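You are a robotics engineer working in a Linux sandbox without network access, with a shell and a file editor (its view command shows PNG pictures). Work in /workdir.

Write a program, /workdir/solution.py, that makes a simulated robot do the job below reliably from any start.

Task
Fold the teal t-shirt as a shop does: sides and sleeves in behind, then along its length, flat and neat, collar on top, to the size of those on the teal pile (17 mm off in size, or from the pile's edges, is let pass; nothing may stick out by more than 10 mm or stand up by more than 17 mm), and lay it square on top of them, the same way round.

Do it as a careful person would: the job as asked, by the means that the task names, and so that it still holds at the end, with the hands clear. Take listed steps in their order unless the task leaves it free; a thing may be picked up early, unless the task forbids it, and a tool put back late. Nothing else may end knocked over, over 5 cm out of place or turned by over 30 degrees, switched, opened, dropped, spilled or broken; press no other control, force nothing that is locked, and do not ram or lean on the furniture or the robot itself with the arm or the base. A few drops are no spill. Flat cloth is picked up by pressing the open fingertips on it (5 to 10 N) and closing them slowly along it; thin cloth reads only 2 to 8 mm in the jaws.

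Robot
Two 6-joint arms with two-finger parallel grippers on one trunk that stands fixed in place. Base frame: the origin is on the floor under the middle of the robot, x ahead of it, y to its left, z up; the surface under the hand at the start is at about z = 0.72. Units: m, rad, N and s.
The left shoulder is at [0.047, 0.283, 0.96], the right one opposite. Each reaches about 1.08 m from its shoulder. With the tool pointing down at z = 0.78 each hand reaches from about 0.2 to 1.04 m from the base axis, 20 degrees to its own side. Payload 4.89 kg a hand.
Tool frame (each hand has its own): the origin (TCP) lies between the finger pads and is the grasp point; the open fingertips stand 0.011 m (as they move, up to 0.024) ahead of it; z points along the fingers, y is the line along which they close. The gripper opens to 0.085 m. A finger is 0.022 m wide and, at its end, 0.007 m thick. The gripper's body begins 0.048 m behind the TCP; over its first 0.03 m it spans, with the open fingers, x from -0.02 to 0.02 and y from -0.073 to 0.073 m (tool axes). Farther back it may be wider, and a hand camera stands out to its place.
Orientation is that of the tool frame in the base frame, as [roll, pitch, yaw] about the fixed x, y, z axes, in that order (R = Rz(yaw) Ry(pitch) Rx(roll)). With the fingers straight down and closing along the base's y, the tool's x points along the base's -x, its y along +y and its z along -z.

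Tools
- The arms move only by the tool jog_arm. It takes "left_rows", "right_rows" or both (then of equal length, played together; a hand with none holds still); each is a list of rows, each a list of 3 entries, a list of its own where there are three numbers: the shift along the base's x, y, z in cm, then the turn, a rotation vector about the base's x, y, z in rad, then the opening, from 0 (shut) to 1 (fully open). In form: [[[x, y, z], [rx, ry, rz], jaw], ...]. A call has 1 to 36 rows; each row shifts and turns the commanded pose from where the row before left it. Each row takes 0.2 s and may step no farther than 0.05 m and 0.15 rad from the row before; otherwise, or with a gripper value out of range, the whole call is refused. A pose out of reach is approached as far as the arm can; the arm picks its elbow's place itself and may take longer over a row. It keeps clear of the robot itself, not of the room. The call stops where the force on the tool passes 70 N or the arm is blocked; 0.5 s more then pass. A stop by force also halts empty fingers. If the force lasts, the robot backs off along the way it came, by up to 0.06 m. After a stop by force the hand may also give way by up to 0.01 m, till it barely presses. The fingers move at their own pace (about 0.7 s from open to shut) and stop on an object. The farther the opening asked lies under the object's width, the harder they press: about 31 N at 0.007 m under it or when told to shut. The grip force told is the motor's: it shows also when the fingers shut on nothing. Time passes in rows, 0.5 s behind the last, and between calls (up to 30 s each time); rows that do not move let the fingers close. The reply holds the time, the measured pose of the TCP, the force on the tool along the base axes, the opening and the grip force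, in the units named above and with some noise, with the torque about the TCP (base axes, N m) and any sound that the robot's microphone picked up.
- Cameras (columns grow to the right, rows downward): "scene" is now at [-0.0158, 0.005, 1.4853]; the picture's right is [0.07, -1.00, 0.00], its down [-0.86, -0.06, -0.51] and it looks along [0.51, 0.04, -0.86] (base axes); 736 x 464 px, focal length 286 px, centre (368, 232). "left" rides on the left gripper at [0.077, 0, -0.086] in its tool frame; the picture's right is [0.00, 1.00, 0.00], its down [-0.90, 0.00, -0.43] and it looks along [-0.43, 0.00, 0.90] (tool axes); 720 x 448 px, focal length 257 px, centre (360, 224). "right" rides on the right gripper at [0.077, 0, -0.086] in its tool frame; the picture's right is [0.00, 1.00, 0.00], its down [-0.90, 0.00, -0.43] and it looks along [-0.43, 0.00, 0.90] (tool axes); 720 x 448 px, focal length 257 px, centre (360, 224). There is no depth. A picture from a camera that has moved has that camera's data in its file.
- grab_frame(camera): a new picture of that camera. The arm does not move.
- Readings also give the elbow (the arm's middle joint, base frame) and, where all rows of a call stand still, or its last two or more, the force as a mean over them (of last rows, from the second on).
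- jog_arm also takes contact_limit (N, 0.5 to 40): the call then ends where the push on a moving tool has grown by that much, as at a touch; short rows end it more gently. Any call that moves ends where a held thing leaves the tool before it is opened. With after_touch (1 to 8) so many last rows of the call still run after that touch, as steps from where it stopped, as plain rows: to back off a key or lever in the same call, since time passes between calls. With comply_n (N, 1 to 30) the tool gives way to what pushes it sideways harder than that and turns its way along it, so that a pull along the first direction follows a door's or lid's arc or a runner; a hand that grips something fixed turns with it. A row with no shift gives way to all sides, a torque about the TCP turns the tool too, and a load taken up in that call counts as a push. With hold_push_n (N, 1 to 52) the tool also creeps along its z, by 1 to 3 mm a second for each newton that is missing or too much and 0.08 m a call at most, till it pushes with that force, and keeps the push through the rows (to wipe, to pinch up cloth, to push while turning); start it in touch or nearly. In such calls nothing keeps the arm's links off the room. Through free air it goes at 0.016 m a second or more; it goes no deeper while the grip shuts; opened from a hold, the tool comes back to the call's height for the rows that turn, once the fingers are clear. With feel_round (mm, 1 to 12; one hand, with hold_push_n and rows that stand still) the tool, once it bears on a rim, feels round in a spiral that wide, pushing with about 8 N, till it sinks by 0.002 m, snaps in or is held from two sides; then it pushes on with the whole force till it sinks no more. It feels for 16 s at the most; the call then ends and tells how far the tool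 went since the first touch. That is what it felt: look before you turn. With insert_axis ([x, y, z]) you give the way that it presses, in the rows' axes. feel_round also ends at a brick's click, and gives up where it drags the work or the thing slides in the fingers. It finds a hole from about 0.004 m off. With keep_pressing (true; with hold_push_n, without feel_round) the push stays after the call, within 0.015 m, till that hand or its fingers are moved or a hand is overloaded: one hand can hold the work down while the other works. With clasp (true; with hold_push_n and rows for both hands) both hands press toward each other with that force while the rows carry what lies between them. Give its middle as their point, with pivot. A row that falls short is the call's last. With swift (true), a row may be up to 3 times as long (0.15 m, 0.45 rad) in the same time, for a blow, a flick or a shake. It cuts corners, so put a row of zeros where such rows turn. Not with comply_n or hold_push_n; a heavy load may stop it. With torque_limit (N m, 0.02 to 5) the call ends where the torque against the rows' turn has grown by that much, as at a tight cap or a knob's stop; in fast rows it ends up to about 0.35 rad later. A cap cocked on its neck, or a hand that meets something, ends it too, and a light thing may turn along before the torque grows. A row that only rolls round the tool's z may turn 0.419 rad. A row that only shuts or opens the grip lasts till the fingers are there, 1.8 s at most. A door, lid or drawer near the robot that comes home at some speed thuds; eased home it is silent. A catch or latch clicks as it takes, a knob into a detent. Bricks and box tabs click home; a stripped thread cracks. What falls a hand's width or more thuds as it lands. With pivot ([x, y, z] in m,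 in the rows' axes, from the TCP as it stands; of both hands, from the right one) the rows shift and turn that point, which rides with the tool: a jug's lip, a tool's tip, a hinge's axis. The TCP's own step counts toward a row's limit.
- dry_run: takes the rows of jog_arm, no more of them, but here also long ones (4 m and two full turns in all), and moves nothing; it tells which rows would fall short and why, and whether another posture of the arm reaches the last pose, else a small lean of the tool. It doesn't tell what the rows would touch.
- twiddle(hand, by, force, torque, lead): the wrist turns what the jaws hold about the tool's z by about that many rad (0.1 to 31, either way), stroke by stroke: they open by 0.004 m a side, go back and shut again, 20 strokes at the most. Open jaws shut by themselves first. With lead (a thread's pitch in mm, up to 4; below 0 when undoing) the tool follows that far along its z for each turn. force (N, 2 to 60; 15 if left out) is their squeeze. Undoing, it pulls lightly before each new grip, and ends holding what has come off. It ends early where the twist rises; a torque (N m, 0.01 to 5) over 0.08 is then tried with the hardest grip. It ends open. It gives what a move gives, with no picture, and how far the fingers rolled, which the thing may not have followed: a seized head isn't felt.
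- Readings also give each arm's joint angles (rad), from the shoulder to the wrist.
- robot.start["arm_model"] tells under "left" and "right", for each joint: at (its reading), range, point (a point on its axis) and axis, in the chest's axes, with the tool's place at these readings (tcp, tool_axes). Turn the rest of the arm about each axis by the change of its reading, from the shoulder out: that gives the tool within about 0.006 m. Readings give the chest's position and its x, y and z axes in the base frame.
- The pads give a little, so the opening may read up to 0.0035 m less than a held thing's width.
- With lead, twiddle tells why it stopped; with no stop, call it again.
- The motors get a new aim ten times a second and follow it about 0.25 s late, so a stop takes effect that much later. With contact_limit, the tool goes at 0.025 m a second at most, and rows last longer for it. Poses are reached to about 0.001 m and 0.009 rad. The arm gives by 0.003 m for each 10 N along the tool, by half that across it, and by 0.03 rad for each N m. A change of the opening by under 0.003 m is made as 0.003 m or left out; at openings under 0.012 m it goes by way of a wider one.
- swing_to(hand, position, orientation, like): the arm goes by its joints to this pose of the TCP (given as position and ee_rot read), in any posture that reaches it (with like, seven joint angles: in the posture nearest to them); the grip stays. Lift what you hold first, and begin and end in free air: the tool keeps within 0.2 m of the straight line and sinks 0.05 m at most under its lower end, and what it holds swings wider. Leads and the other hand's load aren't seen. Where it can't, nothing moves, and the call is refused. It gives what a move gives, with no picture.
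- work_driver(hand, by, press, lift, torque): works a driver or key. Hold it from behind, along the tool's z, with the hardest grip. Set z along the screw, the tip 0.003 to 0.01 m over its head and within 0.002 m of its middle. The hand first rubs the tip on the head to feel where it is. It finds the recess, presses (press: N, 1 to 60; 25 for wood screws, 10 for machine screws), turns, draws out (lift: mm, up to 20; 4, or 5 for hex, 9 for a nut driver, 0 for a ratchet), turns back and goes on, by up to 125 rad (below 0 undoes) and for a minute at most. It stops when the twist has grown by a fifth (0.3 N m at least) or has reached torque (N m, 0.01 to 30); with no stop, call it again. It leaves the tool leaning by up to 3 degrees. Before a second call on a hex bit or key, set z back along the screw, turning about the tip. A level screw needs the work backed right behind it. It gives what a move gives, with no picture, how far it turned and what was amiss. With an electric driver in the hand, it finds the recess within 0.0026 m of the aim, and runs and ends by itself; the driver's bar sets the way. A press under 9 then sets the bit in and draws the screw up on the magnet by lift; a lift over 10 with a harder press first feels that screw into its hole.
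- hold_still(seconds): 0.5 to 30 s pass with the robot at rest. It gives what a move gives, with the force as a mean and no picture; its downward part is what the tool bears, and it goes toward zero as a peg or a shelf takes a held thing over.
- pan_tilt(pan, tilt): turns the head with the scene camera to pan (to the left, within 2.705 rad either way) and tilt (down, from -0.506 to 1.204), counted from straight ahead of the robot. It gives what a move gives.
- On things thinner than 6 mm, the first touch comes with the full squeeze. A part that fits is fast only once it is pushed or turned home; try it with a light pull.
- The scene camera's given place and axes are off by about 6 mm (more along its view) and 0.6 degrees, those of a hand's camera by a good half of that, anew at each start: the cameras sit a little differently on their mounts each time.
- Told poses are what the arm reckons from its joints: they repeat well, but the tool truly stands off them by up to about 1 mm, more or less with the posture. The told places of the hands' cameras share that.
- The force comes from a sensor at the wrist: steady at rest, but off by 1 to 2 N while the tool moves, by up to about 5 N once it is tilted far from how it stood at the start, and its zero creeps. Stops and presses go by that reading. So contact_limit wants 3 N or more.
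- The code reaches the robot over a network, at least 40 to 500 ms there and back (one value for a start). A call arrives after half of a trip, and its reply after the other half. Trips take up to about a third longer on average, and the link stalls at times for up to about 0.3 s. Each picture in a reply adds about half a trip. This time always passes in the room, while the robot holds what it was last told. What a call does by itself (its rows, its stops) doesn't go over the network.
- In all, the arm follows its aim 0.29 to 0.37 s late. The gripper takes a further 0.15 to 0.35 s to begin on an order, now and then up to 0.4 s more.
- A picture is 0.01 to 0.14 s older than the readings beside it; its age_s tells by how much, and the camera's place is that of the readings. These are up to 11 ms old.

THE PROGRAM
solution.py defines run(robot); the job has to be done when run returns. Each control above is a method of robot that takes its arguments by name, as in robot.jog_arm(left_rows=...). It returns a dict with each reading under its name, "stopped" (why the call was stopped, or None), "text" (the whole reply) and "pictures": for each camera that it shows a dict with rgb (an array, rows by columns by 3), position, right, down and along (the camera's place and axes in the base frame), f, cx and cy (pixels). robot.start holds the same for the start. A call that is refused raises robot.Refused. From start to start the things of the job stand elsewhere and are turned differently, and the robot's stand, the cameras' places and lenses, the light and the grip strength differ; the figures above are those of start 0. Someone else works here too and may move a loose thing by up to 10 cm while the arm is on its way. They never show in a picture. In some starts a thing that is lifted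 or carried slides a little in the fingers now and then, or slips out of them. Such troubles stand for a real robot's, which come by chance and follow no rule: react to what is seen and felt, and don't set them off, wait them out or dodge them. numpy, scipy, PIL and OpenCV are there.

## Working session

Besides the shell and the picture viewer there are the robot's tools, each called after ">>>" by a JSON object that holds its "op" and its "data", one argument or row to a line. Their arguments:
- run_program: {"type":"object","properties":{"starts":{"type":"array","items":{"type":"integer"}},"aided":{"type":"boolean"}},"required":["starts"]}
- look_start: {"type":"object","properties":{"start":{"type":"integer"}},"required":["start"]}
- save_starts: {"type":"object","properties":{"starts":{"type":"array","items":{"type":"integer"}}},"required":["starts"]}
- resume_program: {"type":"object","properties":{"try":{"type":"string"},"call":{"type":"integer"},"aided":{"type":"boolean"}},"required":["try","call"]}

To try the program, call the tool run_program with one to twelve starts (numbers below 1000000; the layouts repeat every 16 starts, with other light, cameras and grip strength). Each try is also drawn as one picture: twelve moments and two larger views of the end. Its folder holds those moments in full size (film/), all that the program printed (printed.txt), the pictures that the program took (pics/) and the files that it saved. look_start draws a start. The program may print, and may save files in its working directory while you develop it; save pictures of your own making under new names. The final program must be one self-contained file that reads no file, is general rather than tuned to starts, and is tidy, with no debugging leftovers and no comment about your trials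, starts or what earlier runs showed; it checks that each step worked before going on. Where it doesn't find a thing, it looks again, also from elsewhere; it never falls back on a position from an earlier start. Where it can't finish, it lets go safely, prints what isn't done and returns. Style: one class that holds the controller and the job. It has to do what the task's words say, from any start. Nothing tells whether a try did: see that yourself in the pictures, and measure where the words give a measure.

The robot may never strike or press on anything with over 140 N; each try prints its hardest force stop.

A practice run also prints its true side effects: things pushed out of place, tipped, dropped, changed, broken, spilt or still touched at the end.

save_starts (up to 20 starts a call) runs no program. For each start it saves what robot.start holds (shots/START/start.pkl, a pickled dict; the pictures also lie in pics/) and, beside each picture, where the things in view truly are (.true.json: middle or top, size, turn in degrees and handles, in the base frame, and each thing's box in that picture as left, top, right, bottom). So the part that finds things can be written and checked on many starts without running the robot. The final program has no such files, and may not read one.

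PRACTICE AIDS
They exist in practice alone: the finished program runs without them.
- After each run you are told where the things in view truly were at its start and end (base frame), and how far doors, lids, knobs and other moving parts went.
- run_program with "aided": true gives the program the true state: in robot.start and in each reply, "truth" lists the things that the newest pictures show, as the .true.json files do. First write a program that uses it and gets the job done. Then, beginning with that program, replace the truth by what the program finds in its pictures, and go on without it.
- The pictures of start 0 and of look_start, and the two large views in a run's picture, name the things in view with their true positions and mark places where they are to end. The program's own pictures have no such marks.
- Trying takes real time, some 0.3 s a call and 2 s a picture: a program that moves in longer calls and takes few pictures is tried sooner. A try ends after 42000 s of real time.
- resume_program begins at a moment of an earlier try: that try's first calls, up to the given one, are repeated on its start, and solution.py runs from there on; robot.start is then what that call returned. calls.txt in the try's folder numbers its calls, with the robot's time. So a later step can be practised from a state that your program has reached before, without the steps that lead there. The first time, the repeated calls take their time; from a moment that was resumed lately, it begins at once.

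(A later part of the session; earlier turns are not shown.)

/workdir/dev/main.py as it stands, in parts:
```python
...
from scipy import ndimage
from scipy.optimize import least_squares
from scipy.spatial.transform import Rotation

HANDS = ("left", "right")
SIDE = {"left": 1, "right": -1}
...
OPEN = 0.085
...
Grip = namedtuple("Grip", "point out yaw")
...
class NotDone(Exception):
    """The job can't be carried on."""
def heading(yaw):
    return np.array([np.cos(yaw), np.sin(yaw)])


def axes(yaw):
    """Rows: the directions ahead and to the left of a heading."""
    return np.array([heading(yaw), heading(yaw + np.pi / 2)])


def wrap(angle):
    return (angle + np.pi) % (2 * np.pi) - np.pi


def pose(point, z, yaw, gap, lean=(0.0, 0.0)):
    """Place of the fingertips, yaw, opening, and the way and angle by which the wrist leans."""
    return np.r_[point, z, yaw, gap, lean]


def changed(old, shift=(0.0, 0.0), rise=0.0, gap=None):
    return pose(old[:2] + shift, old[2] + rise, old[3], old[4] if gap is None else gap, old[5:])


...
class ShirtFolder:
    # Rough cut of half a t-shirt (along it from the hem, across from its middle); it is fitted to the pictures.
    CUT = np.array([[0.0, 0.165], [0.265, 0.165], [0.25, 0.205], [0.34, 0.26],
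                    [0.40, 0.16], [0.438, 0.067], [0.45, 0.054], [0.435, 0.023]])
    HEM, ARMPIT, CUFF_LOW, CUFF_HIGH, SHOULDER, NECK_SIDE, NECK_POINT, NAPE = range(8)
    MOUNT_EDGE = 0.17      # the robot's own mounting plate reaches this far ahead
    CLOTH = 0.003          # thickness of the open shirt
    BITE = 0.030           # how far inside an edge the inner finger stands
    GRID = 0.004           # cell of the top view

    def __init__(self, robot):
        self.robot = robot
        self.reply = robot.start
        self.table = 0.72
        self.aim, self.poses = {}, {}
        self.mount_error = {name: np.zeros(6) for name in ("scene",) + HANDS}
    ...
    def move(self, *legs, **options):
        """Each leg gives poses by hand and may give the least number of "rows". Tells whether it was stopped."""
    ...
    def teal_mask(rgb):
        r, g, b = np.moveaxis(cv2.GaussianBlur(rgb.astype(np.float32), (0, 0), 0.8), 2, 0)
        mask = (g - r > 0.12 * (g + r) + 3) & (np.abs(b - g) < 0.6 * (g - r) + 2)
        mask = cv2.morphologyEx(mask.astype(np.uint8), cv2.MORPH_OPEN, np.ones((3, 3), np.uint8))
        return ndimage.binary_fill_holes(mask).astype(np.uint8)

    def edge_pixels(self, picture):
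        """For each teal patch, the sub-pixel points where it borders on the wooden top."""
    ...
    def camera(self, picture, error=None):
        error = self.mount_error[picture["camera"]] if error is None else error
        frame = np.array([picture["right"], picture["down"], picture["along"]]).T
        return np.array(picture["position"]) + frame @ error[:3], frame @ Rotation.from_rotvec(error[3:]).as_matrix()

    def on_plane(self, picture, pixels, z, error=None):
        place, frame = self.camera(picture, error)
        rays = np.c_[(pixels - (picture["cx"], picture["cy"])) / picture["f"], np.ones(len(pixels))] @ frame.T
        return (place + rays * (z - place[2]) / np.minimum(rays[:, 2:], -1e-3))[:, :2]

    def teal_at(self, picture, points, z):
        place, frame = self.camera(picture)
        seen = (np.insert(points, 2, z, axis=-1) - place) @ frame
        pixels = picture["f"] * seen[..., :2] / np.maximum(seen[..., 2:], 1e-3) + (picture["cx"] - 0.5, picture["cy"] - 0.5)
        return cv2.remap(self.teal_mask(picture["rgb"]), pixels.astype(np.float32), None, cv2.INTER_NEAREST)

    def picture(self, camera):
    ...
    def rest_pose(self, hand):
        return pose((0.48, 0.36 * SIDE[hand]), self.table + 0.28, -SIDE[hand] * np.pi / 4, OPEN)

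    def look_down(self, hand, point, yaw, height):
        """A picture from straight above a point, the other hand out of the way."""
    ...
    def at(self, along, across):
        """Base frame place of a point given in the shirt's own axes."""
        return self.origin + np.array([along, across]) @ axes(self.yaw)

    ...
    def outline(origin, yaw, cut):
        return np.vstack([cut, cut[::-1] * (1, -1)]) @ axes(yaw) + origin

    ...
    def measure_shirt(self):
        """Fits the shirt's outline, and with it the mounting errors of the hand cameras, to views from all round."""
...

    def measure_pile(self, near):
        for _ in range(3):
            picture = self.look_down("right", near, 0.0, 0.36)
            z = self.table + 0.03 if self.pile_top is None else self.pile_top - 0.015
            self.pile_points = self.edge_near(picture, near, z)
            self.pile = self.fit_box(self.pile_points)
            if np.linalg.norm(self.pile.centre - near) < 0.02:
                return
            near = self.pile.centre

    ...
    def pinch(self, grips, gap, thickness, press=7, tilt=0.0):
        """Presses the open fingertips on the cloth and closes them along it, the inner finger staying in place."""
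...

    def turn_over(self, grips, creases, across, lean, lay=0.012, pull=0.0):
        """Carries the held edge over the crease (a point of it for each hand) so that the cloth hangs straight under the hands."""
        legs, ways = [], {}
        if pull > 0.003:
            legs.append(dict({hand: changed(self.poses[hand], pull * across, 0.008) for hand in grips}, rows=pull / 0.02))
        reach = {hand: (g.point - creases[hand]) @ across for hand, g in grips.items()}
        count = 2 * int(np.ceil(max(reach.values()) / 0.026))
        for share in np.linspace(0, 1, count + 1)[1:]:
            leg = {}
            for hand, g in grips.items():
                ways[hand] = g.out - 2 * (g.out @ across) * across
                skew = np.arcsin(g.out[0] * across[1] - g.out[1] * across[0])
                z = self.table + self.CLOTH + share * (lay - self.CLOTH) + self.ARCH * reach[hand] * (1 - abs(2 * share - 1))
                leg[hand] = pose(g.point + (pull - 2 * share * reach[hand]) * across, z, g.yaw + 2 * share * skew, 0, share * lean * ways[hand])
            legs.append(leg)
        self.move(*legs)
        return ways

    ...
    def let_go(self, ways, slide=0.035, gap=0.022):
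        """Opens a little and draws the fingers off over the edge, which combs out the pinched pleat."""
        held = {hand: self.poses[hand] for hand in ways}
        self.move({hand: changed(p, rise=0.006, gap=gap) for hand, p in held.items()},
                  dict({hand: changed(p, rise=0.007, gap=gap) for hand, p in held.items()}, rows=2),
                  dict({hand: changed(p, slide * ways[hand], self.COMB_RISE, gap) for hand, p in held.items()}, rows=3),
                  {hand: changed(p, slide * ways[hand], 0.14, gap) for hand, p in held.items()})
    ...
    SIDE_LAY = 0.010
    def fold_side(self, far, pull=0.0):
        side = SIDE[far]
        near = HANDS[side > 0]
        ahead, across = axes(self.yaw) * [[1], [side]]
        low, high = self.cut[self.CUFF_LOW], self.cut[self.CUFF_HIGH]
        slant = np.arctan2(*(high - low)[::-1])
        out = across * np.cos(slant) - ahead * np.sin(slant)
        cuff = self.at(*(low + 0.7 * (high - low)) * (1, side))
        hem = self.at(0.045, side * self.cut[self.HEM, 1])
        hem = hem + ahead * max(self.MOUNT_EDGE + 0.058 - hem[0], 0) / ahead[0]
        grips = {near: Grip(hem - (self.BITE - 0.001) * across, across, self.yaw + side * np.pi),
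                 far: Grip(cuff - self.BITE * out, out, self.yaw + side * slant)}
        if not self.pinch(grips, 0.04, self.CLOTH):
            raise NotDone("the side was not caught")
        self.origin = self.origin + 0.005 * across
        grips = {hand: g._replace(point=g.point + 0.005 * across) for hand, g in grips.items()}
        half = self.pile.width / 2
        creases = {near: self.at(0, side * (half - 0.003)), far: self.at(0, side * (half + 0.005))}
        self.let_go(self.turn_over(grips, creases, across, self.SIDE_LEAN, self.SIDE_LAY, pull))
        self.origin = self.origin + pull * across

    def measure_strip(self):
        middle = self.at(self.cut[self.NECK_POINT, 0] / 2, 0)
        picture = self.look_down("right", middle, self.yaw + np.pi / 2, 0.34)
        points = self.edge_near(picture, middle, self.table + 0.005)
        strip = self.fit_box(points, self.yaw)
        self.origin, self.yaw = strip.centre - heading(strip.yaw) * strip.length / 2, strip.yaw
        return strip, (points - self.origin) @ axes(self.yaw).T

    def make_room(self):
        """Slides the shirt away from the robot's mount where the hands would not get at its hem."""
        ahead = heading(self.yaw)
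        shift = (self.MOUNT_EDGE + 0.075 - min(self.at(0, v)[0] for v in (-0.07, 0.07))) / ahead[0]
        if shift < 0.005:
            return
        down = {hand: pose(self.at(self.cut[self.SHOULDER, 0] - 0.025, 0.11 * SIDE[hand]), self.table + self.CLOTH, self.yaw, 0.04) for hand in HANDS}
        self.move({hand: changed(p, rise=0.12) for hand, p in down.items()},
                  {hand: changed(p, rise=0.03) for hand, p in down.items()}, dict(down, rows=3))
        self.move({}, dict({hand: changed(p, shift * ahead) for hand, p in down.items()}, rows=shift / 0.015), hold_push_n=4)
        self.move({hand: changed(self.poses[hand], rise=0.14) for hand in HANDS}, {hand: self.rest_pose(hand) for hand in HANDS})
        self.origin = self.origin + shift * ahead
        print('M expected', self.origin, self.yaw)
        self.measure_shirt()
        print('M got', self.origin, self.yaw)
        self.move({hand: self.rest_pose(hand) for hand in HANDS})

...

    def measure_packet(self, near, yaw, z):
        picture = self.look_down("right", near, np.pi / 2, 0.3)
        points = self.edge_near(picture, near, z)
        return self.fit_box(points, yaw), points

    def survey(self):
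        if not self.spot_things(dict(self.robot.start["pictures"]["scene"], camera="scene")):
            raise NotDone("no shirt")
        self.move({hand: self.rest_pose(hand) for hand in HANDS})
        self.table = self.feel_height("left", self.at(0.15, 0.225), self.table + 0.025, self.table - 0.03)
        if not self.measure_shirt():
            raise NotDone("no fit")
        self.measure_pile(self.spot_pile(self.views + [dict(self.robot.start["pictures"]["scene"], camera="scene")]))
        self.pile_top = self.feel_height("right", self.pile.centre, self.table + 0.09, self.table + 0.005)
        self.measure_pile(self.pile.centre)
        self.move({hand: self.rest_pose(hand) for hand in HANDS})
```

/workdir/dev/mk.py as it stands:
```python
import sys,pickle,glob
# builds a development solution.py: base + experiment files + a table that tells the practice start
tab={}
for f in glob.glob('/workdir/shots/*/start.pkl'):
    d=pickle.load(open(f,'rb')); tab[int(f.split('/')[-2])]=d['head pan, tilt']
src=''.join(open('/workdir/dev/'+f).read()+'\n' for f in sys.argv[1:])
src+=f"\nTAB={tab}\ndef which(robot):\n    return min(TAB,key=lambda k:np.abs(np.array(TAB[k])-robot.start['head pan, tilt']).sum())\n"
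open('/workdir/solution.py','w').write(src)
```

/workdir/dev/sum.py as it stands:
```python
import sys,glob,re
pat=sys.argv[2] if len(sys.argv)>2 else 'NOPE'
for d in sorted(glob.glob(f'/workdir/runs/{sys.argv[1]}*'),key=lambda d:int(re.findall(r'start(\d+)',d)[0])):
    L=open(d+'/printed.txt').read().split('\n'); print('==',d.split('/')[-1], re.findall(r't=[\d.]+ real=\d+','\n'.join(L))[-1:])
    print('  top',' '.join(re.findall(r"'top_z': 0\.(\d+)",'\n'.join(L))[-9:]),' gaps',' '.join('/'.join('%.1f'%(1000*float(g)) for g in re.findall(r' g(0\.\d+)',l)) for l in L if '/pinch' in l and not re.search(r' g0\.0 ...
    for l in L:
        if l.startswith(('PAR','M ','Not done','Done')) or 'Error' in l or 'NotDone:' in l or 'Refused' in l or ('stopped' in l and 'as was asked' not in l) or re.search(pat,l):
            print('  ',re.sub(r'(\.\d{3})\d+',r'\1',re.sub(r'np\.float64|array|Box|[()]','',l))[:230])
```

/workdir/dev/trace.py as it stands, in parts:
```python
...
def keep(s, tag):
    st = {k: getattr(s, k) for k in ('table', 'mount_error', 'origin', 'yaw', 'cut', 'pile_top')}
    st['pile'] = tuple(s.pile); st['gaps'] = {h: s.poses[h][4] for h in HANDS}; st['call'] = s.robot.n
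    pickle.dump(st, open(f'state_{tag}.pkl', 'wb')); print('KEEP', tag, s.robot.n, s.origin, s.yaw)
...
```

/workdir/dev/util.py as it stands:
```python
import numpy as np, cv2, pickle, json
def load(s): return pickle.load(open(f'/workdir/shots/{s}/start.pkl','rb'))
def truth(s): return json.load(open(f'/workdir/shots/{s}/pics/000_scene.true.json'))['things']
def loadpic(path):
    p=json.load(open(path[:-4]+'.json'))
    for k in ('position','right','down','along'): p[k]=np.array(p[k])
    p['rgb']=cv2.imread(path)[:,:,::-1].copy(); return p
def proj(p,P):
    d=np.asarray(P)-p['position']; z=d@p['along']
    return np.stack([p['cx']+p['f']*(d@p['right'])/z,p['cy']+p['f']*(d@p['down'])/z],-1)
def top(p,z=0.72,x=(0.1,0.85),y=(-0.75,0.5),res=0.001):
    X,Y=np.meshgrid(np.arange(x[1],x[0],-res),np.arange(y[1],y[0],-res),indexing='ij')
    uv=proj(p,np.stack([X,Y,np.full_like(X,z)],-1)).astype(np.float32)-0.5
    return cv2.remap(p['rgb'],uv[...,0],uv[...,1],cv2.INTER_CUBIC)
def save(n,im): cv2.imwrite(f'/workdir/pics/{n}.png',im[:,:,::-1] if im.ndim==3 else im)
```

View /workdir/pics/m.png

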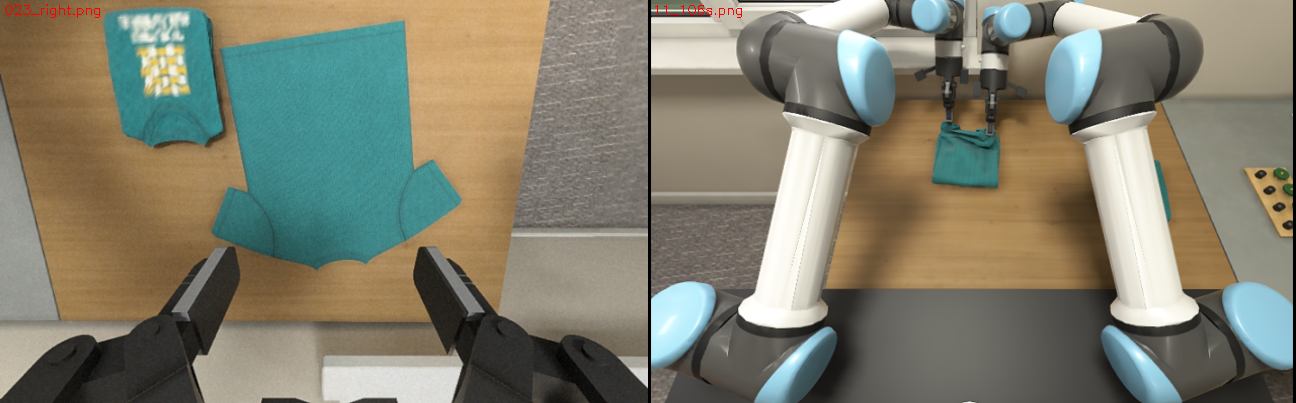

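```bash
cd /workdir; python3 - <<'E'
s=open('dev/main.py').read()
s=s.replace("from scipy.optimize import least_squares\n","from scipy.optimize import least_squares\nfrom scipy.spatial import cKDTree\n")
s=s.replace("BITE = 0.030 ","BITE = 0.033 ")
s=s.replace("if not self.pinch(grips, 0.04, self.CLOTH):","if not self.pinch(grips, 0.043, self.CLOTH):")
s=s.replace('''    def measure_pile(self, near):
        for _ in range(3):
            picture = self.look_down("right", near, 0.0, 0.36)
''','''    def without_shirt(self, picture):
        """The picture with the open shirt painted over in the colour of wood."""
        corners = self.project(picture, self.outline(self.origin, self.yaw, self.cut), self.table + self.CLOTH)
        rgb, corners = picture["rgb"].copy(), [np.rint(corners).astype(np.int32)]
        cv2.fillPoly(rgb, corners, (130, 100, 60))
        cv2.polylines(rgb, corners, True, (130, 100, 60), 3)
        return dict(picture, rgb=rgb)

    def measure_pile(self, near, shirt_open=False):
        for _ in range(3):
            picture = self.look_down("right", near, 0.0, 0.36)
            if shirt_open:
                picture = self.without_shirt(picture)
''')
s=s.replace('''    def teal_at(self, picture, points, z):
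        place, frame = self.camera(picture)
        seen = (np.insert(points, 2, z, axis=-1) - place) @ frame
        pixels = picture["f"] * seen[..., :2] / np.maximum(seen[..., 2:], 1e-3) + (picture["cx"] - 0.5, picture["cy"] - 0.5)
        return cv2.remap(self.teal_mask(picture["rgb"]), pixels.astype(np.float32), None, cv2.INTER_NEAREST)
''','''    def project(self, picture, points, z):
        place, frame = self.camera(picture)
        seen = (np.insert(points, 2, z, axis=-1) - place) @ frame
        return picture["f"] * seen[..., :2] / np.maximum(seen[..., 2:], 1e-3) + (picture["cx"] - 0.5, picture["cy"] - 0.5)

    def teal_at(self, picture, points, z):
        return cv2.remap(self.teal_mask(picture["rgb"]), self.project(picture, points, z).astype(np.float32), None, cv2.INTER_NEAREST)
''')
s=s.replace('''camera="scene")]))
        self.pile_top''','''camera="scene")]), True)
        self.pile_top''').replace("        self.measure_pile(self.pile.centre)\n        self.move({hand: self.rest","        self.measure_pile(self.pile.centre, True)\n        self.move({hand: self.rest")
a=s.index("    def make_room(self):"); b=s.index("    def measure_packet")
s=s[:a]+'''    def slide(self, spots, shift):
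        """Slides the shirt over the table under the pressed fingertips; spots gives each hand's place and yaw."""
        down = {hand: pose(point, self.table + self.CLOTH, yaw, 0.04) for hand, (point, yaw) in spots.items()}
        self.move({hand: changed(p, rise=0.12) for hand, p in down.items()},
                  {hand: changed(p, rise=0.03) for hand, p in down.items()}, dict(down, rows=3))
        self.move({}, dict({hand: changed(p, shift) for hand, p in down.items()}, rows=np.linalg.norm(shift) / 0.015), hold_push_n=4)
        self.move({hand: changed(self.poses[hand], rise=0.14) for hand in HANDS}, {hand: self.rest_pose(hand) for hand in HANDS})
        self.origin = self.origin + shift
        print('M expected', self.origin, self.yaw)
        self.measure_shirt()
        print('M got', self.origin, self.yaw)
        self.move({hand: self.rest_pose(hand) for hand in HANDS})

    def make_room(self):
        """Slides the shirt away from the robot's mount and from the pile where the hands would not get at its edges."""
        shoulder = self.cut[self.SHOULDER, 0] - 0.025
        ahead = heading(self.yaw)
        shift = (self.MOUNT_EDGE + 0.075 - min(self.at(0, v)[0] for v in (-0.07, 0.07))) / ahead[0]
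        if shift > 0.008:
            self.slide({hand: (self.at(shoulder, 0.11 * SIDE[hand]), self.yaw) for hand in HANDS}, shift * ahead)
        edge = [self.at(u, -self.cut[self.HEM, 1]) for u in (0.03, 0.07)] + [self.at(*self.cut[k] * (1, -1)) for k in (self.CUFF_LOW, self.CUFF_HIGH)]
        edge[2] = (edge[2] + edge[3]) / 2
        shift = 0.055 - cKDTree(self.pile_points).query(edge)[0].min()
        if shift > 0.008:
            self.slide({"left": (self.at(shoulder - 0.05, 0.19), self.yaw), "right": (self.at(0.06, 0.125), self.yaw + np.pi)}, shift * axes(self.yaw)[1])

    @staticmethod
    def register(points, reference, shift):
        """The shift and the turn about the origin that take the reference outline to the points."""
        tree = cKDTree(reference)
        fit = least_squares(lambda x: tree.query((points - x[:2]) @ axes(x[2]).T)[0], np.r_[shift, 0], loss="soft_l1", f_scale=0.002, x_scale=(1, 1, 5), diff_step=None)
        return fit.x[:2], fit.x[2], np.median(fit.fun)

    CROSS_LEAN = 0.2
    CROSS_BITE = 0.032
    CROSS_V = 0.065
    CROSS_LAY = 0.02
    CROSS_PULL = False
    def fold_length(self):
        strip, points = self.measure_strip()
        print('M strip', strip)
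        ahead = heading(self.yaw)
        hem = np.median(points[(points[:, 0] < 0.03) & (np.abs(points[:, 1]) < 0.07), 0])
        grips = {hand: Grip(self.at(hem + self.CROSS_BITE, SIDE[hand] * self.CROSS_V), -ahead, self.yaw - SIDE[hand] * np.pi / 2) for hand in HANDS}
        if not self.pinch(grips, self.CROSS_BITE + 0.012, 0.004, tilt=0.06):
            raise NotDone("the hem was not caught")
        done = 0
        if self.CROSS_PULL:
            held = dict(self.poses)
            self.move(dict({hand: changed(p, rise=0.06) for hand, p in held.items()}, rows=3),
                      dict({hand: changed(p, -0.045 * ahead, 0.15) for hand, p in held.items()}, rows=5),
                      dict({hand: changed(p, 0.04 * ahead, 0.145) for hand, p in held.items()}, rows=3))
            views = [self.picture(hand) for hand in HANDS]
            seen = np.vstack([self.on_plane(view, pixels, self.table + 0.004) for view in views for pixels in self.edge_pixels(view)])
            seen = (seen - self.origin) @ axes(self.yaw).T
            seen = seen[(np.abs(seen[:, 1]) < strip.width / 2 + 0.025) & (seen[:, 0] < strip.length + 0.01)]
            end = np.percentile(seen[:, 0], 99.5)
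            shift, turn, misfit = self.register(seen[seen[:, 0] > end - 0.17], points, (end - strip.length, 0))
            print('M pulled', shift, turn, misfit)
            self.origin, self.yaw = self.at(*shift), self.yaw + turn
            ahead = heading(self.yaw)
            grips = {hand: Grip(self.at(hem + self.CROSS_BITE, SIDE[hand] * self.CROSS_V), -ahead, self.yaw - SIDE[hand] * np.pi / 2) for hand in HANDS}
            done = 0.5
        crease = self.at(strip.length - self.pile.length + 0.002, 0)
        self.let_go(self.turn_over(grips, dict.fromkeys(HANDS, crease), -ahead, self.CROSS_LEAN, self.CROSS_LAY, done), gap=0.026)

'''+s[b:]
s=s.replace("lay=0.012, pull=0.0):","lay=0.012, done=0.0):").replace('''        if pull > 0.003:
            legs.append(dict({hand: changed(self.poses[hand], pull * across, 0.008) for hand in grips}, rows=pull / 0.02))
''','').replace("for share in np.linspace(0, 1, count + 1)[1:]:\n            leg = {}","for share in np.linspace(0, 1, count + 1)[max(1, int(done * count)):]:\n            leg = {}").replace("(pull - 2 * share * reach[hand]) * across","-2 * share * reach[hand] * across").replace("g.point + -2","g.point - 2")
s=s.replace("def fold_side(self, far, pull=0.0):","def fold_side(self, far):").replace("self.SIDE_LAY, pull))\n        self.origin = self.origin + pull * across\n","self.SIDE_LAY))\n")
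open('dev/main.py','w').write(s)
E
cat > dev/x1.py <<'E'
def watch(s, point, d):
    # left hand looks at a point from the direction d
    return pose(point + 0.2 * heading(d), 0.98, wrap(d + np.pi), OPEN, 0.7 * heading(d))
def carry1(s, box, end, flip, bite, tilt, lean, press=8, extra=0.014, off=0.0):
    ang = {'collar': 0, 'fold': np.pi, 'left': np.pi / 2, 'right': -np.pi / 2}[end]
    out = heading(box.yaw + ang); span = box.width if end in ('left', 'right') else box.length
    inset = bite + (0.015 if end == 'collar' else 0)
    point = box.centre + out * (span / 2 - inset) + off * heading(box.yaw)
    yaw = box.yaw if end in ('left', 'right') else box.yaw - np.pi / 2
    if not s.pinch({'right': Grip(point, out, yaw)}, bite + extra, 0.004 + tilt * 0.02, press, tilt): raise NotDone('not caught')
    s.picture('right')
    L = span - inset
    top = s.pile_top + L + 0.05
    up = point - out * L * 0.8
    s.move({'right': pose(point - out * L * 0.35, s.table + 0.6 * L, yaw, 0), 'rows': 5}, {'right': pose(up, s.table + L, yaw, 0), 'rows': 4}, {'right': pose(up, top, yaw, 0), 'rows': 3, 'left': pose(up + (0, 0.28), 0.93, -np.pi / 2, OPEN, (0, 0.9))})
    s.picture('left')
    out2 = heading(s.pile.yaw + (-ang if flip else ang))
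    turn = wrap(np.arctan2(out2[1], out2[0]) - np.arctan2(out[1], out[0]) + (np.pi if flip else 0) - 1.5) + 1.5
    yaw2 = yaw + turn
    endp = s.pile.centre + out2 * (span / 2 - inset) + off * heading(s.pile.yaw); foot = endp - out2 * (L + 0.005)
    s.move({'right': pose(foot, top, yaw2, 0), 'left': s.rest_pose('left')}, {})
    s.picture('scene')
    legs = [{'right': pose(foot, s.pile_top + L + 0.005, yaw2, 0), 'rows': 2}]
    for f in np.linspace(0, 1, 11)[1:]:
        a = f * np.pi / 2
        x = 0.5 * (np.sin(a) + f); z = 0.5 * (np.cos(a) + 1 - f)
        legs.append({'right': pose(foot + (endp - foot) * x, s.pile_top + 0.012 + (L - 0.007) * z, yaw2, 0, f * lean * out2)})
    s.move(*legs); s.picture('right')
    s.let_go({'right': out2}, gap=0.03, slide=0.045)
    print('M final', s.measure_packet(s.pile.centre, s.pile.yaw, s.pile_top)[0], s.pile)
    s.move({h: s.rest_pose(h) for h in HANDS})
E
cat > dev/e6.py <<'E'
def experiment(robot, k):
    s = ShirtFolder(robot)
    mode = {0: ('collar', 0.045, 0.08, 0.7, 0), 4: ('collar', 0.06, 0.08, 0.7, 0), 2: ('collar', 0.035, 0.08, 0.9, 0), 3: ('fold', 0.04, 0.15, 0.9, 0), 14: ('fold', 0.03, 0.15, 0.9, 0),
            1: ('right', 0.04, 0.15, 1.0, 0.0), 6: ('right', 0.03, 0.2, 1.0, 0.0), 7: ('right', 0.05, 0.15, 1.0, 0.0), 8: ('right', 0.04, 0.15, 1.0, 0.02), 15: ('right', 0.035, 0.25, 1.0, 0.01),
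            11: ('left', 0.04, 0.15, 0.8, 0.01), 13: ('left', 0.03, 0.2, 0.8, 0.0)}[k]
    if k in (0, 2, 3, 1, 7, 15, 11):
        s.CROSS_PULL = True; s.CROSS_LEAN = 0.55 if k != 15 else 0.35
    print('PAR', mode, s.CROSS_PULL)
    s.survey(); keep(s, 'survey')
    s.make_room()
    s.fold_side('left')
    s.move({h: s.rest_pose(h) for h in HANDS})
    s.fold_side('right'); keep(s, 'strip')
    s.move({h: s.rest_pose(h) for h in HANDS})
    s.fold_length(); s.measure_pile(s.pile.centre); box = s.measure_packet(s.at(0.34, 0), s.yaw, s.table + 0.008)[0]; print('M packet', box); keep(s, 'packet')
    carry1(s, box, mode[0], True, mode[1], mode[2], mode[3], off=mode[4])
E
python3 dev/mk.py main.py trace.py x1.py e6.py; python3 -m py_compile solution.py; grep -n "def turn_over" -A18 solution.py
```

```text
343:    def turn_over(self, grips, creases, across, lean, lay=0.012, done=0.0):
344-        """Carries the held edge over the crease (a point of it for each hand) so that the cloth hangs straight under the hands."""
345-        legs, ways = [], {}
346-        reach = {hand: (g.point - creases[hand]) @ across for hand, g in grips.items()}
347-        count = 2 * int(np.ceil(max(reach.values()) / 0.026))
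348-        for share in np.linspace(0, 1, count + 1)[max(1, int(done * count)):]:
349-            leg = {}
350-            for hand, g in grips.items():
351-                ways[hand] = g.out - 2 * (g.out @ across) * across
352-                skew = np.arcsin(g.out[0] * across[1] - g.out[1] * across[0])
353-                z = self.table + self.CLOTH + share * (lay - self.CLOTH) + self.ARCH * reach[hand] * (1 - abs(2 * share - 1))
354-                leg[hand] = pose(g.point - 2 * share * reach[hand] * across, z, g.yaw + 2 * share * skew, 0, share * lean * ways[hand])
355-            legs.append(leg)
356-        self.move(*legs)
357-        return ways
358-
359-    ARCH = 0.8
360-    def let_go(self, ways, slide=0.035, gap=0.022):
361-        """Opens a little and draws the fingers off over the edge, which combs out the pinched pleat."""
```

>>> {"op": "run_program", "data": {
  "starts": [0,1,2,3,4,6,7,8,11,13,14,15],
  "aided": true
}}

```text
start 0: the program ran to its end; ended at 139 s after 59 calls; force stops 0; side effects: none; picture: runs/009_start0/film.png
truly, at the start (base frame, m): teal t-shirt middle [0.498, -0.064, 0.722], its own corners (two of the hem, then the upper outer ends) [[0.261, -0.223, 0.722], [0.273, 0.11, 0.722], [0.622, 0.184, 0.723], [0.604, -0.32, 0.723]], the middle of its top edge [0.701, -0.071, 0.722], 100% lying open; folded teal t-shirt middle [0.375, -0.444, 0.751], turned -118.0 degrees; folded teal t-shirt middle [0.368, -0.446, 0.73], turned -121.0 degrees
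truly, at the end (base frame, m): teal t-shirt middle [0.344, -0.435, 0.782], its own corners (two of the hem, then the upper outer ends) [[0.436, -0.449, 0.777], [0.434, -0.513, 0.776], [0.382, -0.402, 0.782], [0.343, -0.476, 0.77]], the middle of its top edge [0.407, -0.466, 0.777], 24% lying open; folded teal t-shirt middle [0.375, -0.444, 0.751], turned -118.0 degrees; folded teal t-shirt middle [0.368, -0.446, 0.73], turned -121.0 degrees

start 1: the program ran to its end; ended at 167 s after 72 calls; force stops 0; side effects: none; picture: runs/009_start1/film.png
truly, at the start (base frame, m): teal t-shirt middle [0.454, 0.044, 0.722], its own corners (two of the hem, then the upper outer ends) [[0.225, -0.126, 0.722], [0.22, 0.206, 0.722], [0.564, 0.298, 0.723], [0.573, -0.206, 0.723]], the middle of its top edge [0.657, 0.048, 0.722], 100% lying open; folded teal t-shirt middle [0.43, -0.378, 0.751], turned -118.0 degrees; folded teal t-shirt middle [0.423, -0.38, 0.73], turned -120.0 degrees
truly, at the end (base frame, m): teal t-shirt middle [0.408, -0.378, 0.778], its own corners (two of the hem, then the upper outer ends) [[0.513, -0.419, 0.771], [0.473, -0.428, 0.772], [0.446, -0.309, 0.763], [0.406, -0.436, 0.789]], the middle of its top edge [0.489, -0.455, 0.767], 25% lying open; folded teal t-shirt middle [0.43, -0.378, 0.751], turned -118.0 degrees; folded teal t-shirt middle [0.423, -0.38, 0.73], turned -120.0 degrees

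start 2: the program ran to its end; ended at 175 s after 72 calls; force stops 0; side effects: none; picture: runs/009_start2/film.png
truly, at the start (base frame, m): teal t-shirt middle [0.482, 0.011, 0.722], its own corners (two of the hem, then the upper outer ends) [[0.275, -0.186, 0.722], [0.23, 0.144, 0.722], [0.562, 0.276, 0.723], [0.63, -0.224, 0.723]], the middle of its top edge [0.683, 0.038, 0.722], 100% lying open; folded teal t-shirt middle [0.337, -0.272, 0.751], turned -88.0 degrees; folded teal t-shirt middle [0.336, -0.28, 0.73], turned -91.0 degrees
truly, at the end (base frame, m): teal t-shirt middle [0.293, -0.205, 0.765], its own corners (two of the hem, then the upper outer ends) [[0.302, -0.289, 0.841], [0.305, -0.268, 0.827], [0.324, -0.139, 0.736], [0.244, -0.131, 0.73]], the middle of its top edge [0.295, -0.067, 0.731], 29% lying open; folded teal t-shirt middle [0.337, -0.272, 0.751], turned -88.0 degrees; folded teal t-shirt middle [0.336, -0.28, 0.73], turned -91.0 degrees

start 3: the program ran to its end; ended at 139 s after 59 calls; force stops 0; side effects: none; picture: runs/009_start3/film.png
truly, at the start (base frame, m): teal t-shirt middle [0.504, 0.003, 0.722], its own corners (two of the hem, then the upper outer ends) [[0.255, -0.136, 0.722], [0.293, 0.195, 0.722], [0.647, 0.241, 0.723], [0.589, -0.261, 0.723]], the middle of its top edge [0.706, -0.02, 0.722], 100% lying open; folded teal t-shirt middle [0.527, -0.438, 0.751], turned -114.0 degrees; folded teal t-shirt middle [0.521, -0.44, 0.73], turned -117.0 degrees
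truly, at the end (base frame, m): teal t-shirt middle [0.527, -0.443, 0.779], its own corners (two of the hem, then the upper outer ends) [[0.621, -0.441, 0.77], [0.603, -0.519, 0.768], [0.57, -0.401, 0.783], [0.548, -0.491, 0.776]], the middle of its top edge [0.637, -0.482, 0.761], 27% lying open; folded teal t-shirt middle [0.527, -0.438, 0.751], turned -114.0 degrees; folded teal t-shirt middle [0.521, -0.44, 0.73], turned -117.0 degrees

start 4: the program ran to its end; ended at 163 s after 69 calls; force stops 0; side effects: none; picture: runs/009_start4/film.png
truly, at the start (base frame, m): teal t-shirt middle [0.452, 0.02, 0.722], its own corners (two of the hem, then the upper outer ends) [[0.241, -0.173, 0.722], [0.203, 0.158, 0.722], [0.537, 0.284, 0.723], [0.596, -0.218, 0.723]], the middle of its top edge [0.653, 0.043, 0.722], 100% lying open; folded teal t-shirt middle [0.375, -0.397, 0.751], turned -87.0 degrees; folded teal t-shirt middle [0.375, -0.404, 0.73], turned -90.0 degrees
truly, at the end (base frame, m): teal t-shirt middle [0.356, -0.395, 0.779], its own corners (two of the hem, then the upper outer ends) [[0.457, -0.342, 0.781], [0.457, -0.417, 0.78], [0.362, -0.349, 0.775], [0.377, -0.437, 0.77]], the middle of its top edge [0.427, -0.392, 0.769], 24% lying open; folded teal t-shirt middle [0.375, -0.397, 0.751], turned -87.0 degrees; folded teal t-shirt middle [0.375, -0.404, 0.73], turned -90.0 degrees

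start 6: the program ran to its end; ended at 175 s after 69 calls; force stops 0; side effects: none; picture: runs/009_start6/film.png
truly, at the start (base frame, m): teal t-shirt middle [0.472, 0.02, 0.722], its own corners (two of the hem, then the upper outer ends) [[0.217, -0.107, 0.722], [0.27, 0.222, 0.722], [0.626, 0.25, 0.723], [0.545, -0.248, 0.723]], the middle of its top edge [0.672, -0.013, 0.722], 100% lying open; folded teal t-shirt middle [0.394, -0.455, 0.751], turned -86.0 degrees; folded teal t-shirt middle [0.396, -0.461, 0.73], turned -88.0 degrees
truly, at the end (base frame, m): teal t-shirt middle [0.391, -0.458, 0.779], its own corners (two of the hem, then the upper outer ends) [[0.471, -0.438, 0.768], [0.492, -0.458, 0.765], [0.455, -0.361, 0.765], [0.412, -0.524, 0.78]], the middle of its top edge [0.492, -0.472, 0.772], 22% lying open; folded teal t-shirt middle [0.394, -0.455, 0.751], turned -86.0 degrees; folded teal t-shirt middle [0.396, -0.461, 0.73], turned -88.0 degrees

start 7: the program ran to its end; ended at 152 s after 59 calls; force stops 0; side effects: none; picture: runs/009_start7/film.png
truly, at the start (base frame, m): teal t-shirt middle [0.477, 0.01, 0.722], its own corners (two of the hem, then the upper outer ends) [[0.238, -0.146, 0.722], [0.254, 0.187, 0.722], [0.604, 0.256, 0.723], [0.58, -0.248, 0.723]], the middle of its top edge [0.68, 0.0, 0.722], 100% lying open; folded teal t-shirt middle [0.462, -0.446, 0.751], turned -97.0 degrees; folded teal t-shirt middle [0.46, -0.46, 0.73], turned -99.0 degrees
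truly, at the end (base frame, m): teal t-shirt middle [0.447, -0.451, 0.778], its own corners (two of the hem, then the upper outer ends) [[0.552, -0.442, 0.771], [0.533, -0.483, 0.77], [0.436, -0.509, 0.768], [0.465, -0.507, 0.792]], the middle of its top edge [0.548, -0.484, 0.768], 24% lying open; folded teal t-shirt middle [0.462, -0.445, 0.751], turned -97.0 degrees; folded teal t-shirt middle [0.46, -0.46, 0.73], turned -99.0 degrees

start 8: the program ran to its end; ended at 164 s after 69 calls; force stops 0; side effects: none; picture: runs/009_start8/film.png
truly, at the start (base frame, m): teal t-shirt middle [0.483, 0.018, 0.722], its own corners (two of the hem, then the upper outer ends) [[0.225, -0.104, 0.722], [0.286, 0.224, 0.722], [0.642, 0.245, 0.723], [0.55, -0.251, 0.723]], the middle of its top edge [0.682, -0.019, 0.722], 100% lying open; folded teal t-shirt middle [0.419, -0.368, 0.751], turned -95.0 degrees; folded teal t-shirt middle [0.417, -0.381, 0.73], turned -98.0 degrees
truly, at the end (base frame, m): teal t-shirt middle [0.416, -0.367, 0.78], its own corners (two of the hem, then the upper outer ends) [[0.515, -0.347, 0.772], [0.511, -0.417, 0.768], [0.492, -0.297, 0.763], [0.424, -0.314, 0.784]], the middle of its top edge [0.511, -0.396, 0.768], 23% lying open; folded teal t-shirt middle [0.419, -0.368, 0.751], turned -95.0 degrees; folded teal t-shirt middle [0.417, -0.381, 0.73], turned -98.0 degrees

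start 11: the program ran to its end; ended at 145 s after 59 calls; force stops 0; side effects: none; picture: runs/009_start11/film.png
truly, at the start (base frame, m): teal t-shirt middle [0.514, 0.096, 0.722], its own corners (two of the hem, then the upper outer ends) [[0.287, -0.077, 0.722], [0.278, 0.256, 0.722], [0.622, 0.351, 0.723], [0.636, -0.153, 0.723]], the middle of its top edge [0.717, 0.102, 0.722], 100% lying open; folded teal t-shirt middle [0.469, -0.328, 0.751], turned -92.0 degrees; folded teal t-shirt middle [0.467, -0.338, 0.73], turned -94.0 degrees
truly, at the end (base frame, m): teal t-shirt middle [0.453, -0.296, 0.767], its own corners (two of the hem, then the upper outer ends) [[0.573, -0.236, 0.757], [0.56, -0.368, 0.767], [0.471, -0.269, 0.771], [0.481, -0.191, 0.726]], the middle of its top edge [0.546, -0.292, 0.774], 32% lying open; folded teal t-shirt middle [0.469, -0.328, 0.751], turned -92.0 degrees; folded teal t-shirt middle [0.467, -0.338, 0.73], turned -94.0 degrees

start 13: the program ran to its end; ended at 109 s after 49 calls; force stops 0; side effects: class tee is still touched; picture: runs/009_start13/film.png
truly, at the start (base frame, m): teal t-shirt middle [0.436, 0.13, 0.722], its own corners (two of the hem, then the upper outer ends) [[0.215, -0.05, 0.722], [0.195, 0.283, 0.722], [0.536, 0.389, 0.723], [0.566, -0.115, 0.723]], the middle of its top edge [0.639, 0.142, 0.722], 100% lying open; folded teal t-shirt middle [0.404, -0.307, 0.751], turned -111.0 degrees; folded teal t-shirt middle [0.399, -0.311, 0.73], turned -114.0 degrees
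truly, at the end (base frame, m): teal t-shirt middle [0.475, 0.144, 0.727], its own corners (two of the hem, then the upper outer ends) [[0.255, 0.127, 0.742], [0.258, 0.168, 0.746], [0.589, 0.108, 0.736], [0.591, 0.191, 0.732]], the middle of its top edge [0.673, 0.149, 0.722], 51% lying open; folded teal t-shirt middle [0.404, -0.307, 0.751], turned -111.0 degrees; folded teal t-shirt middle [0.399, -0.311, 0.73], turned -114.0 degrees

start 14: the program ran to its end; ended at 22 s after 13 calls; force stops 0; side effects: none; picture: runs/009_start14/film.png
truly, at the start (base frame, m): teal t-shirt middle [0.506, 0.048, 0.722], its own corners (two of the hem, then the upper outer ends) [[0.321, -0.169, 0.722], [0.241, 0.155, 0.722], [0.557, 0.321, 0.723], [0.678, -0.169, 0.723]], the middle of its top edge [0.703, 0.097, 0.722], 100% lying open; folded teal t-shirt middle [0.502, -0.411, 0.751], turned -86.0 degrees; folded teal t-shirt middle [0.504, -0.417, 0.73], turned -88.0 degrees
truly, at the end (base frame, m): teal t-shirt middle [0.506, 0.048, 0.722], its own corners (two of the hem, then the upper outer ends) [[0.321, -0.169, 0.722], [0.241, 0.155, 0.722], [0.557, 0.321, 0.723], [0.678, -0.169, 0.723]], the middle of its top edge [0.703, 0.097, 0.722], 100% lying open; folded teal t-shirt middle [0.502, -0.411, 0.751], turned -86.0 degrees; folded teal t-shirt middle [0.504, -0.417, 0.73], turned -88.0 degrees

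start 15: the program ran to its end; ended at 102 s after 44 calls; force stops 0; side effects: class tee is still touched; picture: runs/009_start15/film.png
truly, at the start (base frame, m): teal t-shirt middle [0.446, -0.1, 0.722], its own corners (two of the hem, then the upper outer ends) [[0.171, -0.177, 0.722], [0.286, 0.136, 0.722], [0.64, 0.097, 0.723], [0.466, -0.376, 0.723]], the middle of its top edge [0.636, -0.17, 0.722], 100% lying open; folded teal t-shirt middle [0.466, -0.547, 0.751], turned -113.0 degrees; folded teal t-shirt middle [0.46, -0.549, 0.73], turned -116.0 degrees
truly, at the end (base frame, m): teal t-shirt middle [0.472, -0.145, 0.724], its own corners (two of the hem, then the upper outer ends) [[0.207, -0.195, 0.722], [0.288, -0.011, 0.737], [0.566, -0.173, 0.749], [0.506, -0.394, 0.722]], the middle of its top edge [0.669, -0.184, 0.722], 80% lying open; folded teal t-shirt middle [0.466, -0.547, 0.751], turned -113.0 degrees; folded teal t-shirt middle [0.46, -0.549, 0.73], turned -116.0 degrees
```

```bash
cd /workdir; python3 dev/sum.py 009; cd dev; python3 tv.py 009 6 0.0012 0.16 0.14 measure_packet:0:0.73 measure_packet:1:0.77
```

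```text
== 009_start0 ['t=138.7 real=1534']
  top 728 744 892 892 756 756 756 83 828  gaps 3.8/5.1 5.1/6.1 3.2/6.4 5.8
   PAR 'collar', 0.045, 0.08, 0.7, 0 True
   M strip centre=[ 0.483, -0.055], yaw=-0.003, length=0.449, width=0.188
   M pulled [-0.100 -0.008] -0.003 0.001
   M packet centre=[ 0.504, -0.069], yaw=0.065, length=0.227, width=0.193
   M final centre=[ 0.360, -0.442], yaw=-0.421, length=0.247, width=0.186 centre=[ 0.373, -0.443], yaw=-0.492, length=0.225, width=0.182
== 009_start1 ['t=167.2 real=1586']
  top 89 89 755 755 757 996 995 824 817  gaps 4.8/3.6 4.8/5.2 3.2/7.2 7.6
   PAR 'right', 0.04, 0.15, 1.0, 0.0 True
   M expected [0.246 0.039] 0.018
   M got [0.245 0.040] 0.014
   M strip centre=[0.462 , 0.050], yaw=0.056, length=0.450, width=0.190
   M pulled [-0.095  0.006] -0.023 0.001
   M packet centre=[0.484, 0.047], yaw=0.046, length=0.223, width=0.195
   M final centre=[ 0.420, -0.380], yaw=-0.505, length=0.239, width=0.190 centre=[ 0.428, -0.379], yaw=-0.483, length=0.225, width=0.182
== 009_start2 ['t=175.1 real=1513']
  top 727 752 888 888 758 758 756 841 841  gaps 3.6/3.6 5.3/2.6 3.3/5.6 2.3
   PAR 'collar', 0.035, 0.08, 0.9, 0 True
   M expected [0.244 0.025] 0.136
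   M got [0.244 0.025] 0.134
   M strip centre=[0.46  , 0.057], yaw=0.152, length=0.455, width=0.182
   M pulled [-0.097  0.002] -0.012 0.001
   M packet centre=[0.483, 0.056], yaw=0.160, length=0.227, width=0.186
   M final centre=[ 0.315, -0.227], yaw=-0.806, length=0.321, width=0.213 centre=[ 0.335, -0.273], yaw=0.031, length=0.225, width=0.182
== 009_start3 ['t=139.3 real=1538']
  top 728 745 892 891 757 757 76 829 803  gaps 2.8/3.2 3.5/3.2 3.5/5.9 6.3
   PAR 'fold', 0.04, 0.15, 0.9, 0 True
   M strip centre=[0.488, 0.009], yaw=-0.077, length=0.452, width=0.187
   M pulled [-0.096 -0.004] -0.012 0.002
   M packet centre=[ 0.516, -0.007], yaw=-0.024, length=0.226, width=0.191
   M final centre=[ 0.528, -0.444], yaw=-0.328, length=0.257, width=0.195 centre=[ 0.525, -0.440], yaw=-0.417, length=0.225, width=0.182
== 009_start4 ['t=162.9 real=1606']
  top 727 745 758 758 759 985 983 833 812  gaps 3.7/3.7 4.1/3.7 3.3/7.0 8.1
   PAR 'collar', 0.06, 0.08, 0.7, 0 False
   M expected [ 0.253 -0.003] 0.120
   M got [ 0.253 -0.003] 0.118
   M strip centre=[0.467, 0.033], yaw=0.156, length=0.448, width=0.189
   M packet centre=[0.586, 0.050], yaw=0.167, length=0.224, width=0.192
   M final centre=[ 0.369, -0.393], yaw=0.119, length=0.230, width=0.199 centre=[ 0.373, -0.397], yaw=0.053, length=0.225, width=0.181
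== 009_start6 ['t=174.5 real=1642']
  top 729 756 761 761 761 979 978 819 815  gaps 3.2/3.8 3.8/2.8 6.3/4.9 7.3
   PAR 'right', 0.03, 0.2, 1.0, 0.0 False
   M expected [0.256 0.054 ] -0.158
   M got [0.254 0.054 ] -0.158
   M strip centre=[0.465, 0.028], yaw=-0.043, length=0.450, width=0.167
   M packet centre=[0.590, 0.022], yaw=0.030, length=0.223, width=0.172
   M final centre=[ 0.396, -0.456], yaw=0.070, length=0.229, width=0.179 centre=[ 0.392, -0.457 ], yaw=0.084, length=0.224, width=0.181
== 009_start7 ['t=152.4 real=1630']
  top 891 891 759 759 765 992 991 819 809  gaps 3.6/6.0 4.0/3.6 6.5/8.4 8.9
   PAR 'right', 0.05, 0.15, 1.0, 0.0 True
   M strip centre=[0.462, 0.013], yaw=-0.028, length=0.452, width=0.187
   M pulled [-0.094  -0.000] -0.006 0.001
   M packet centre=[0.488, 0.007], yaw=-0.024, length=0.224, width=0.192
   M final centre=[ 0.461 , -0.449], yaw=-0.175, length=0.221, width=0.187 centre=[ 0.460, -0.447], yaw=-0.107, length=0.225, width=0.182
== 009_start8 ['t=163.9 real=1549']
  top 727 757 757 757 761 988 988 841 818  gaps 5.6/5.6 6.0/4.3 5.6/6.9 8.0
   PAR 'right', 0.04, 0.15, 1.0, 0.02 False
   M expected [0.257 0.077] -0.180
   M got [0.257 0.076] -0.180
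   M strip centre=[0.469, 0.042], yaw=-0.167, length=0.453, width=0.187
   M packet centre=[0.596, 0.018], yaw=-0.077, length=0.217, width=0.191
   M final centre=[ 0.423 , -0.366], yaw=-0.143, length=0.226, width=0.177 centre=[ 0.417, -0.367], yaw=-0.077, length=0.222, width=0.180
== 009_start11 ['t=144.4 real=1509']
  top 889 889 758 758 759 997 996 819 803  gaps 2.7/4.0 4.0/3.5 3.2/7.3 6.7
   PAR 'left', 0.04, 0.15, 0.8, 0.01 True
   M strip centre=[0.494, 0.105], yaw=0.086, length=0.450, width=0.189
   M pulled [-0.092  0.009 ] -0.018 0.001
   M packet centre=[0.518, 0.108], yaw=0.127, length=0.227, width=0.194
   M final centre=[ 0.472, -0.300], yaw=-0.330, length=0.222, width=0.242 centre=[ 0.465, -0.328], yaw=-0.022, length=0.225, width=0.182
== 009_start13 ['t=108.2 real=955']
  top 728 728 727 727 727 727 727 727 746  gaps 4.0/3.6 3.6/3.6
   PAR 'left', 0.03, 0.2, 0.8, 0.0 False
   M expected [0.248 0.120] 0.054
   M got [0.248 0.120] 0.054
   M strip centre=[0.577, 0.134], yaw=-0.030, length=0.220, width=0.208
       raise Refusedgot["refused"]
   Refused: NaN is not a number from -150 to 150
== 009_start14 ['t=22.1 real=18']
  top 728 728 728 728 728 728  gaps 
   PAR 'fold', 0.03, 0.15, 0.9, 0 False
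   <run_path>.NotDone: no fit
== 009_start15 ['t=102.0 real=783']
  top 728 728 728 728 728 728 728 728 728  gaps 2.3/3.6 2.1/1.6
   PAR 'right', 0.035, 0.25, 1.0, 0.01 True
   M expected [ 0.269 -0.034] -0.353
   M got [ 0.269 -0.033] -0.356
   #44 jog_arm fold_side/turn_over t=102.0 real=783 stopped in row 2 left hand: the arm was blocked arm near the other arm; the commanded pose is now the measured one | l [0.548, -0.149, 0.760] F[-1.5, 0.2, 1.8] g0.002 43.0 | r [0.33
       raise NotDone"a move was stopped: " + strself.reply["stopped"]
   <run_path>.NotDone: a move was stopped: stopped in row 2 left hand: the arm was blocked arm near the other arm; the commanded pose is now the measured one
```

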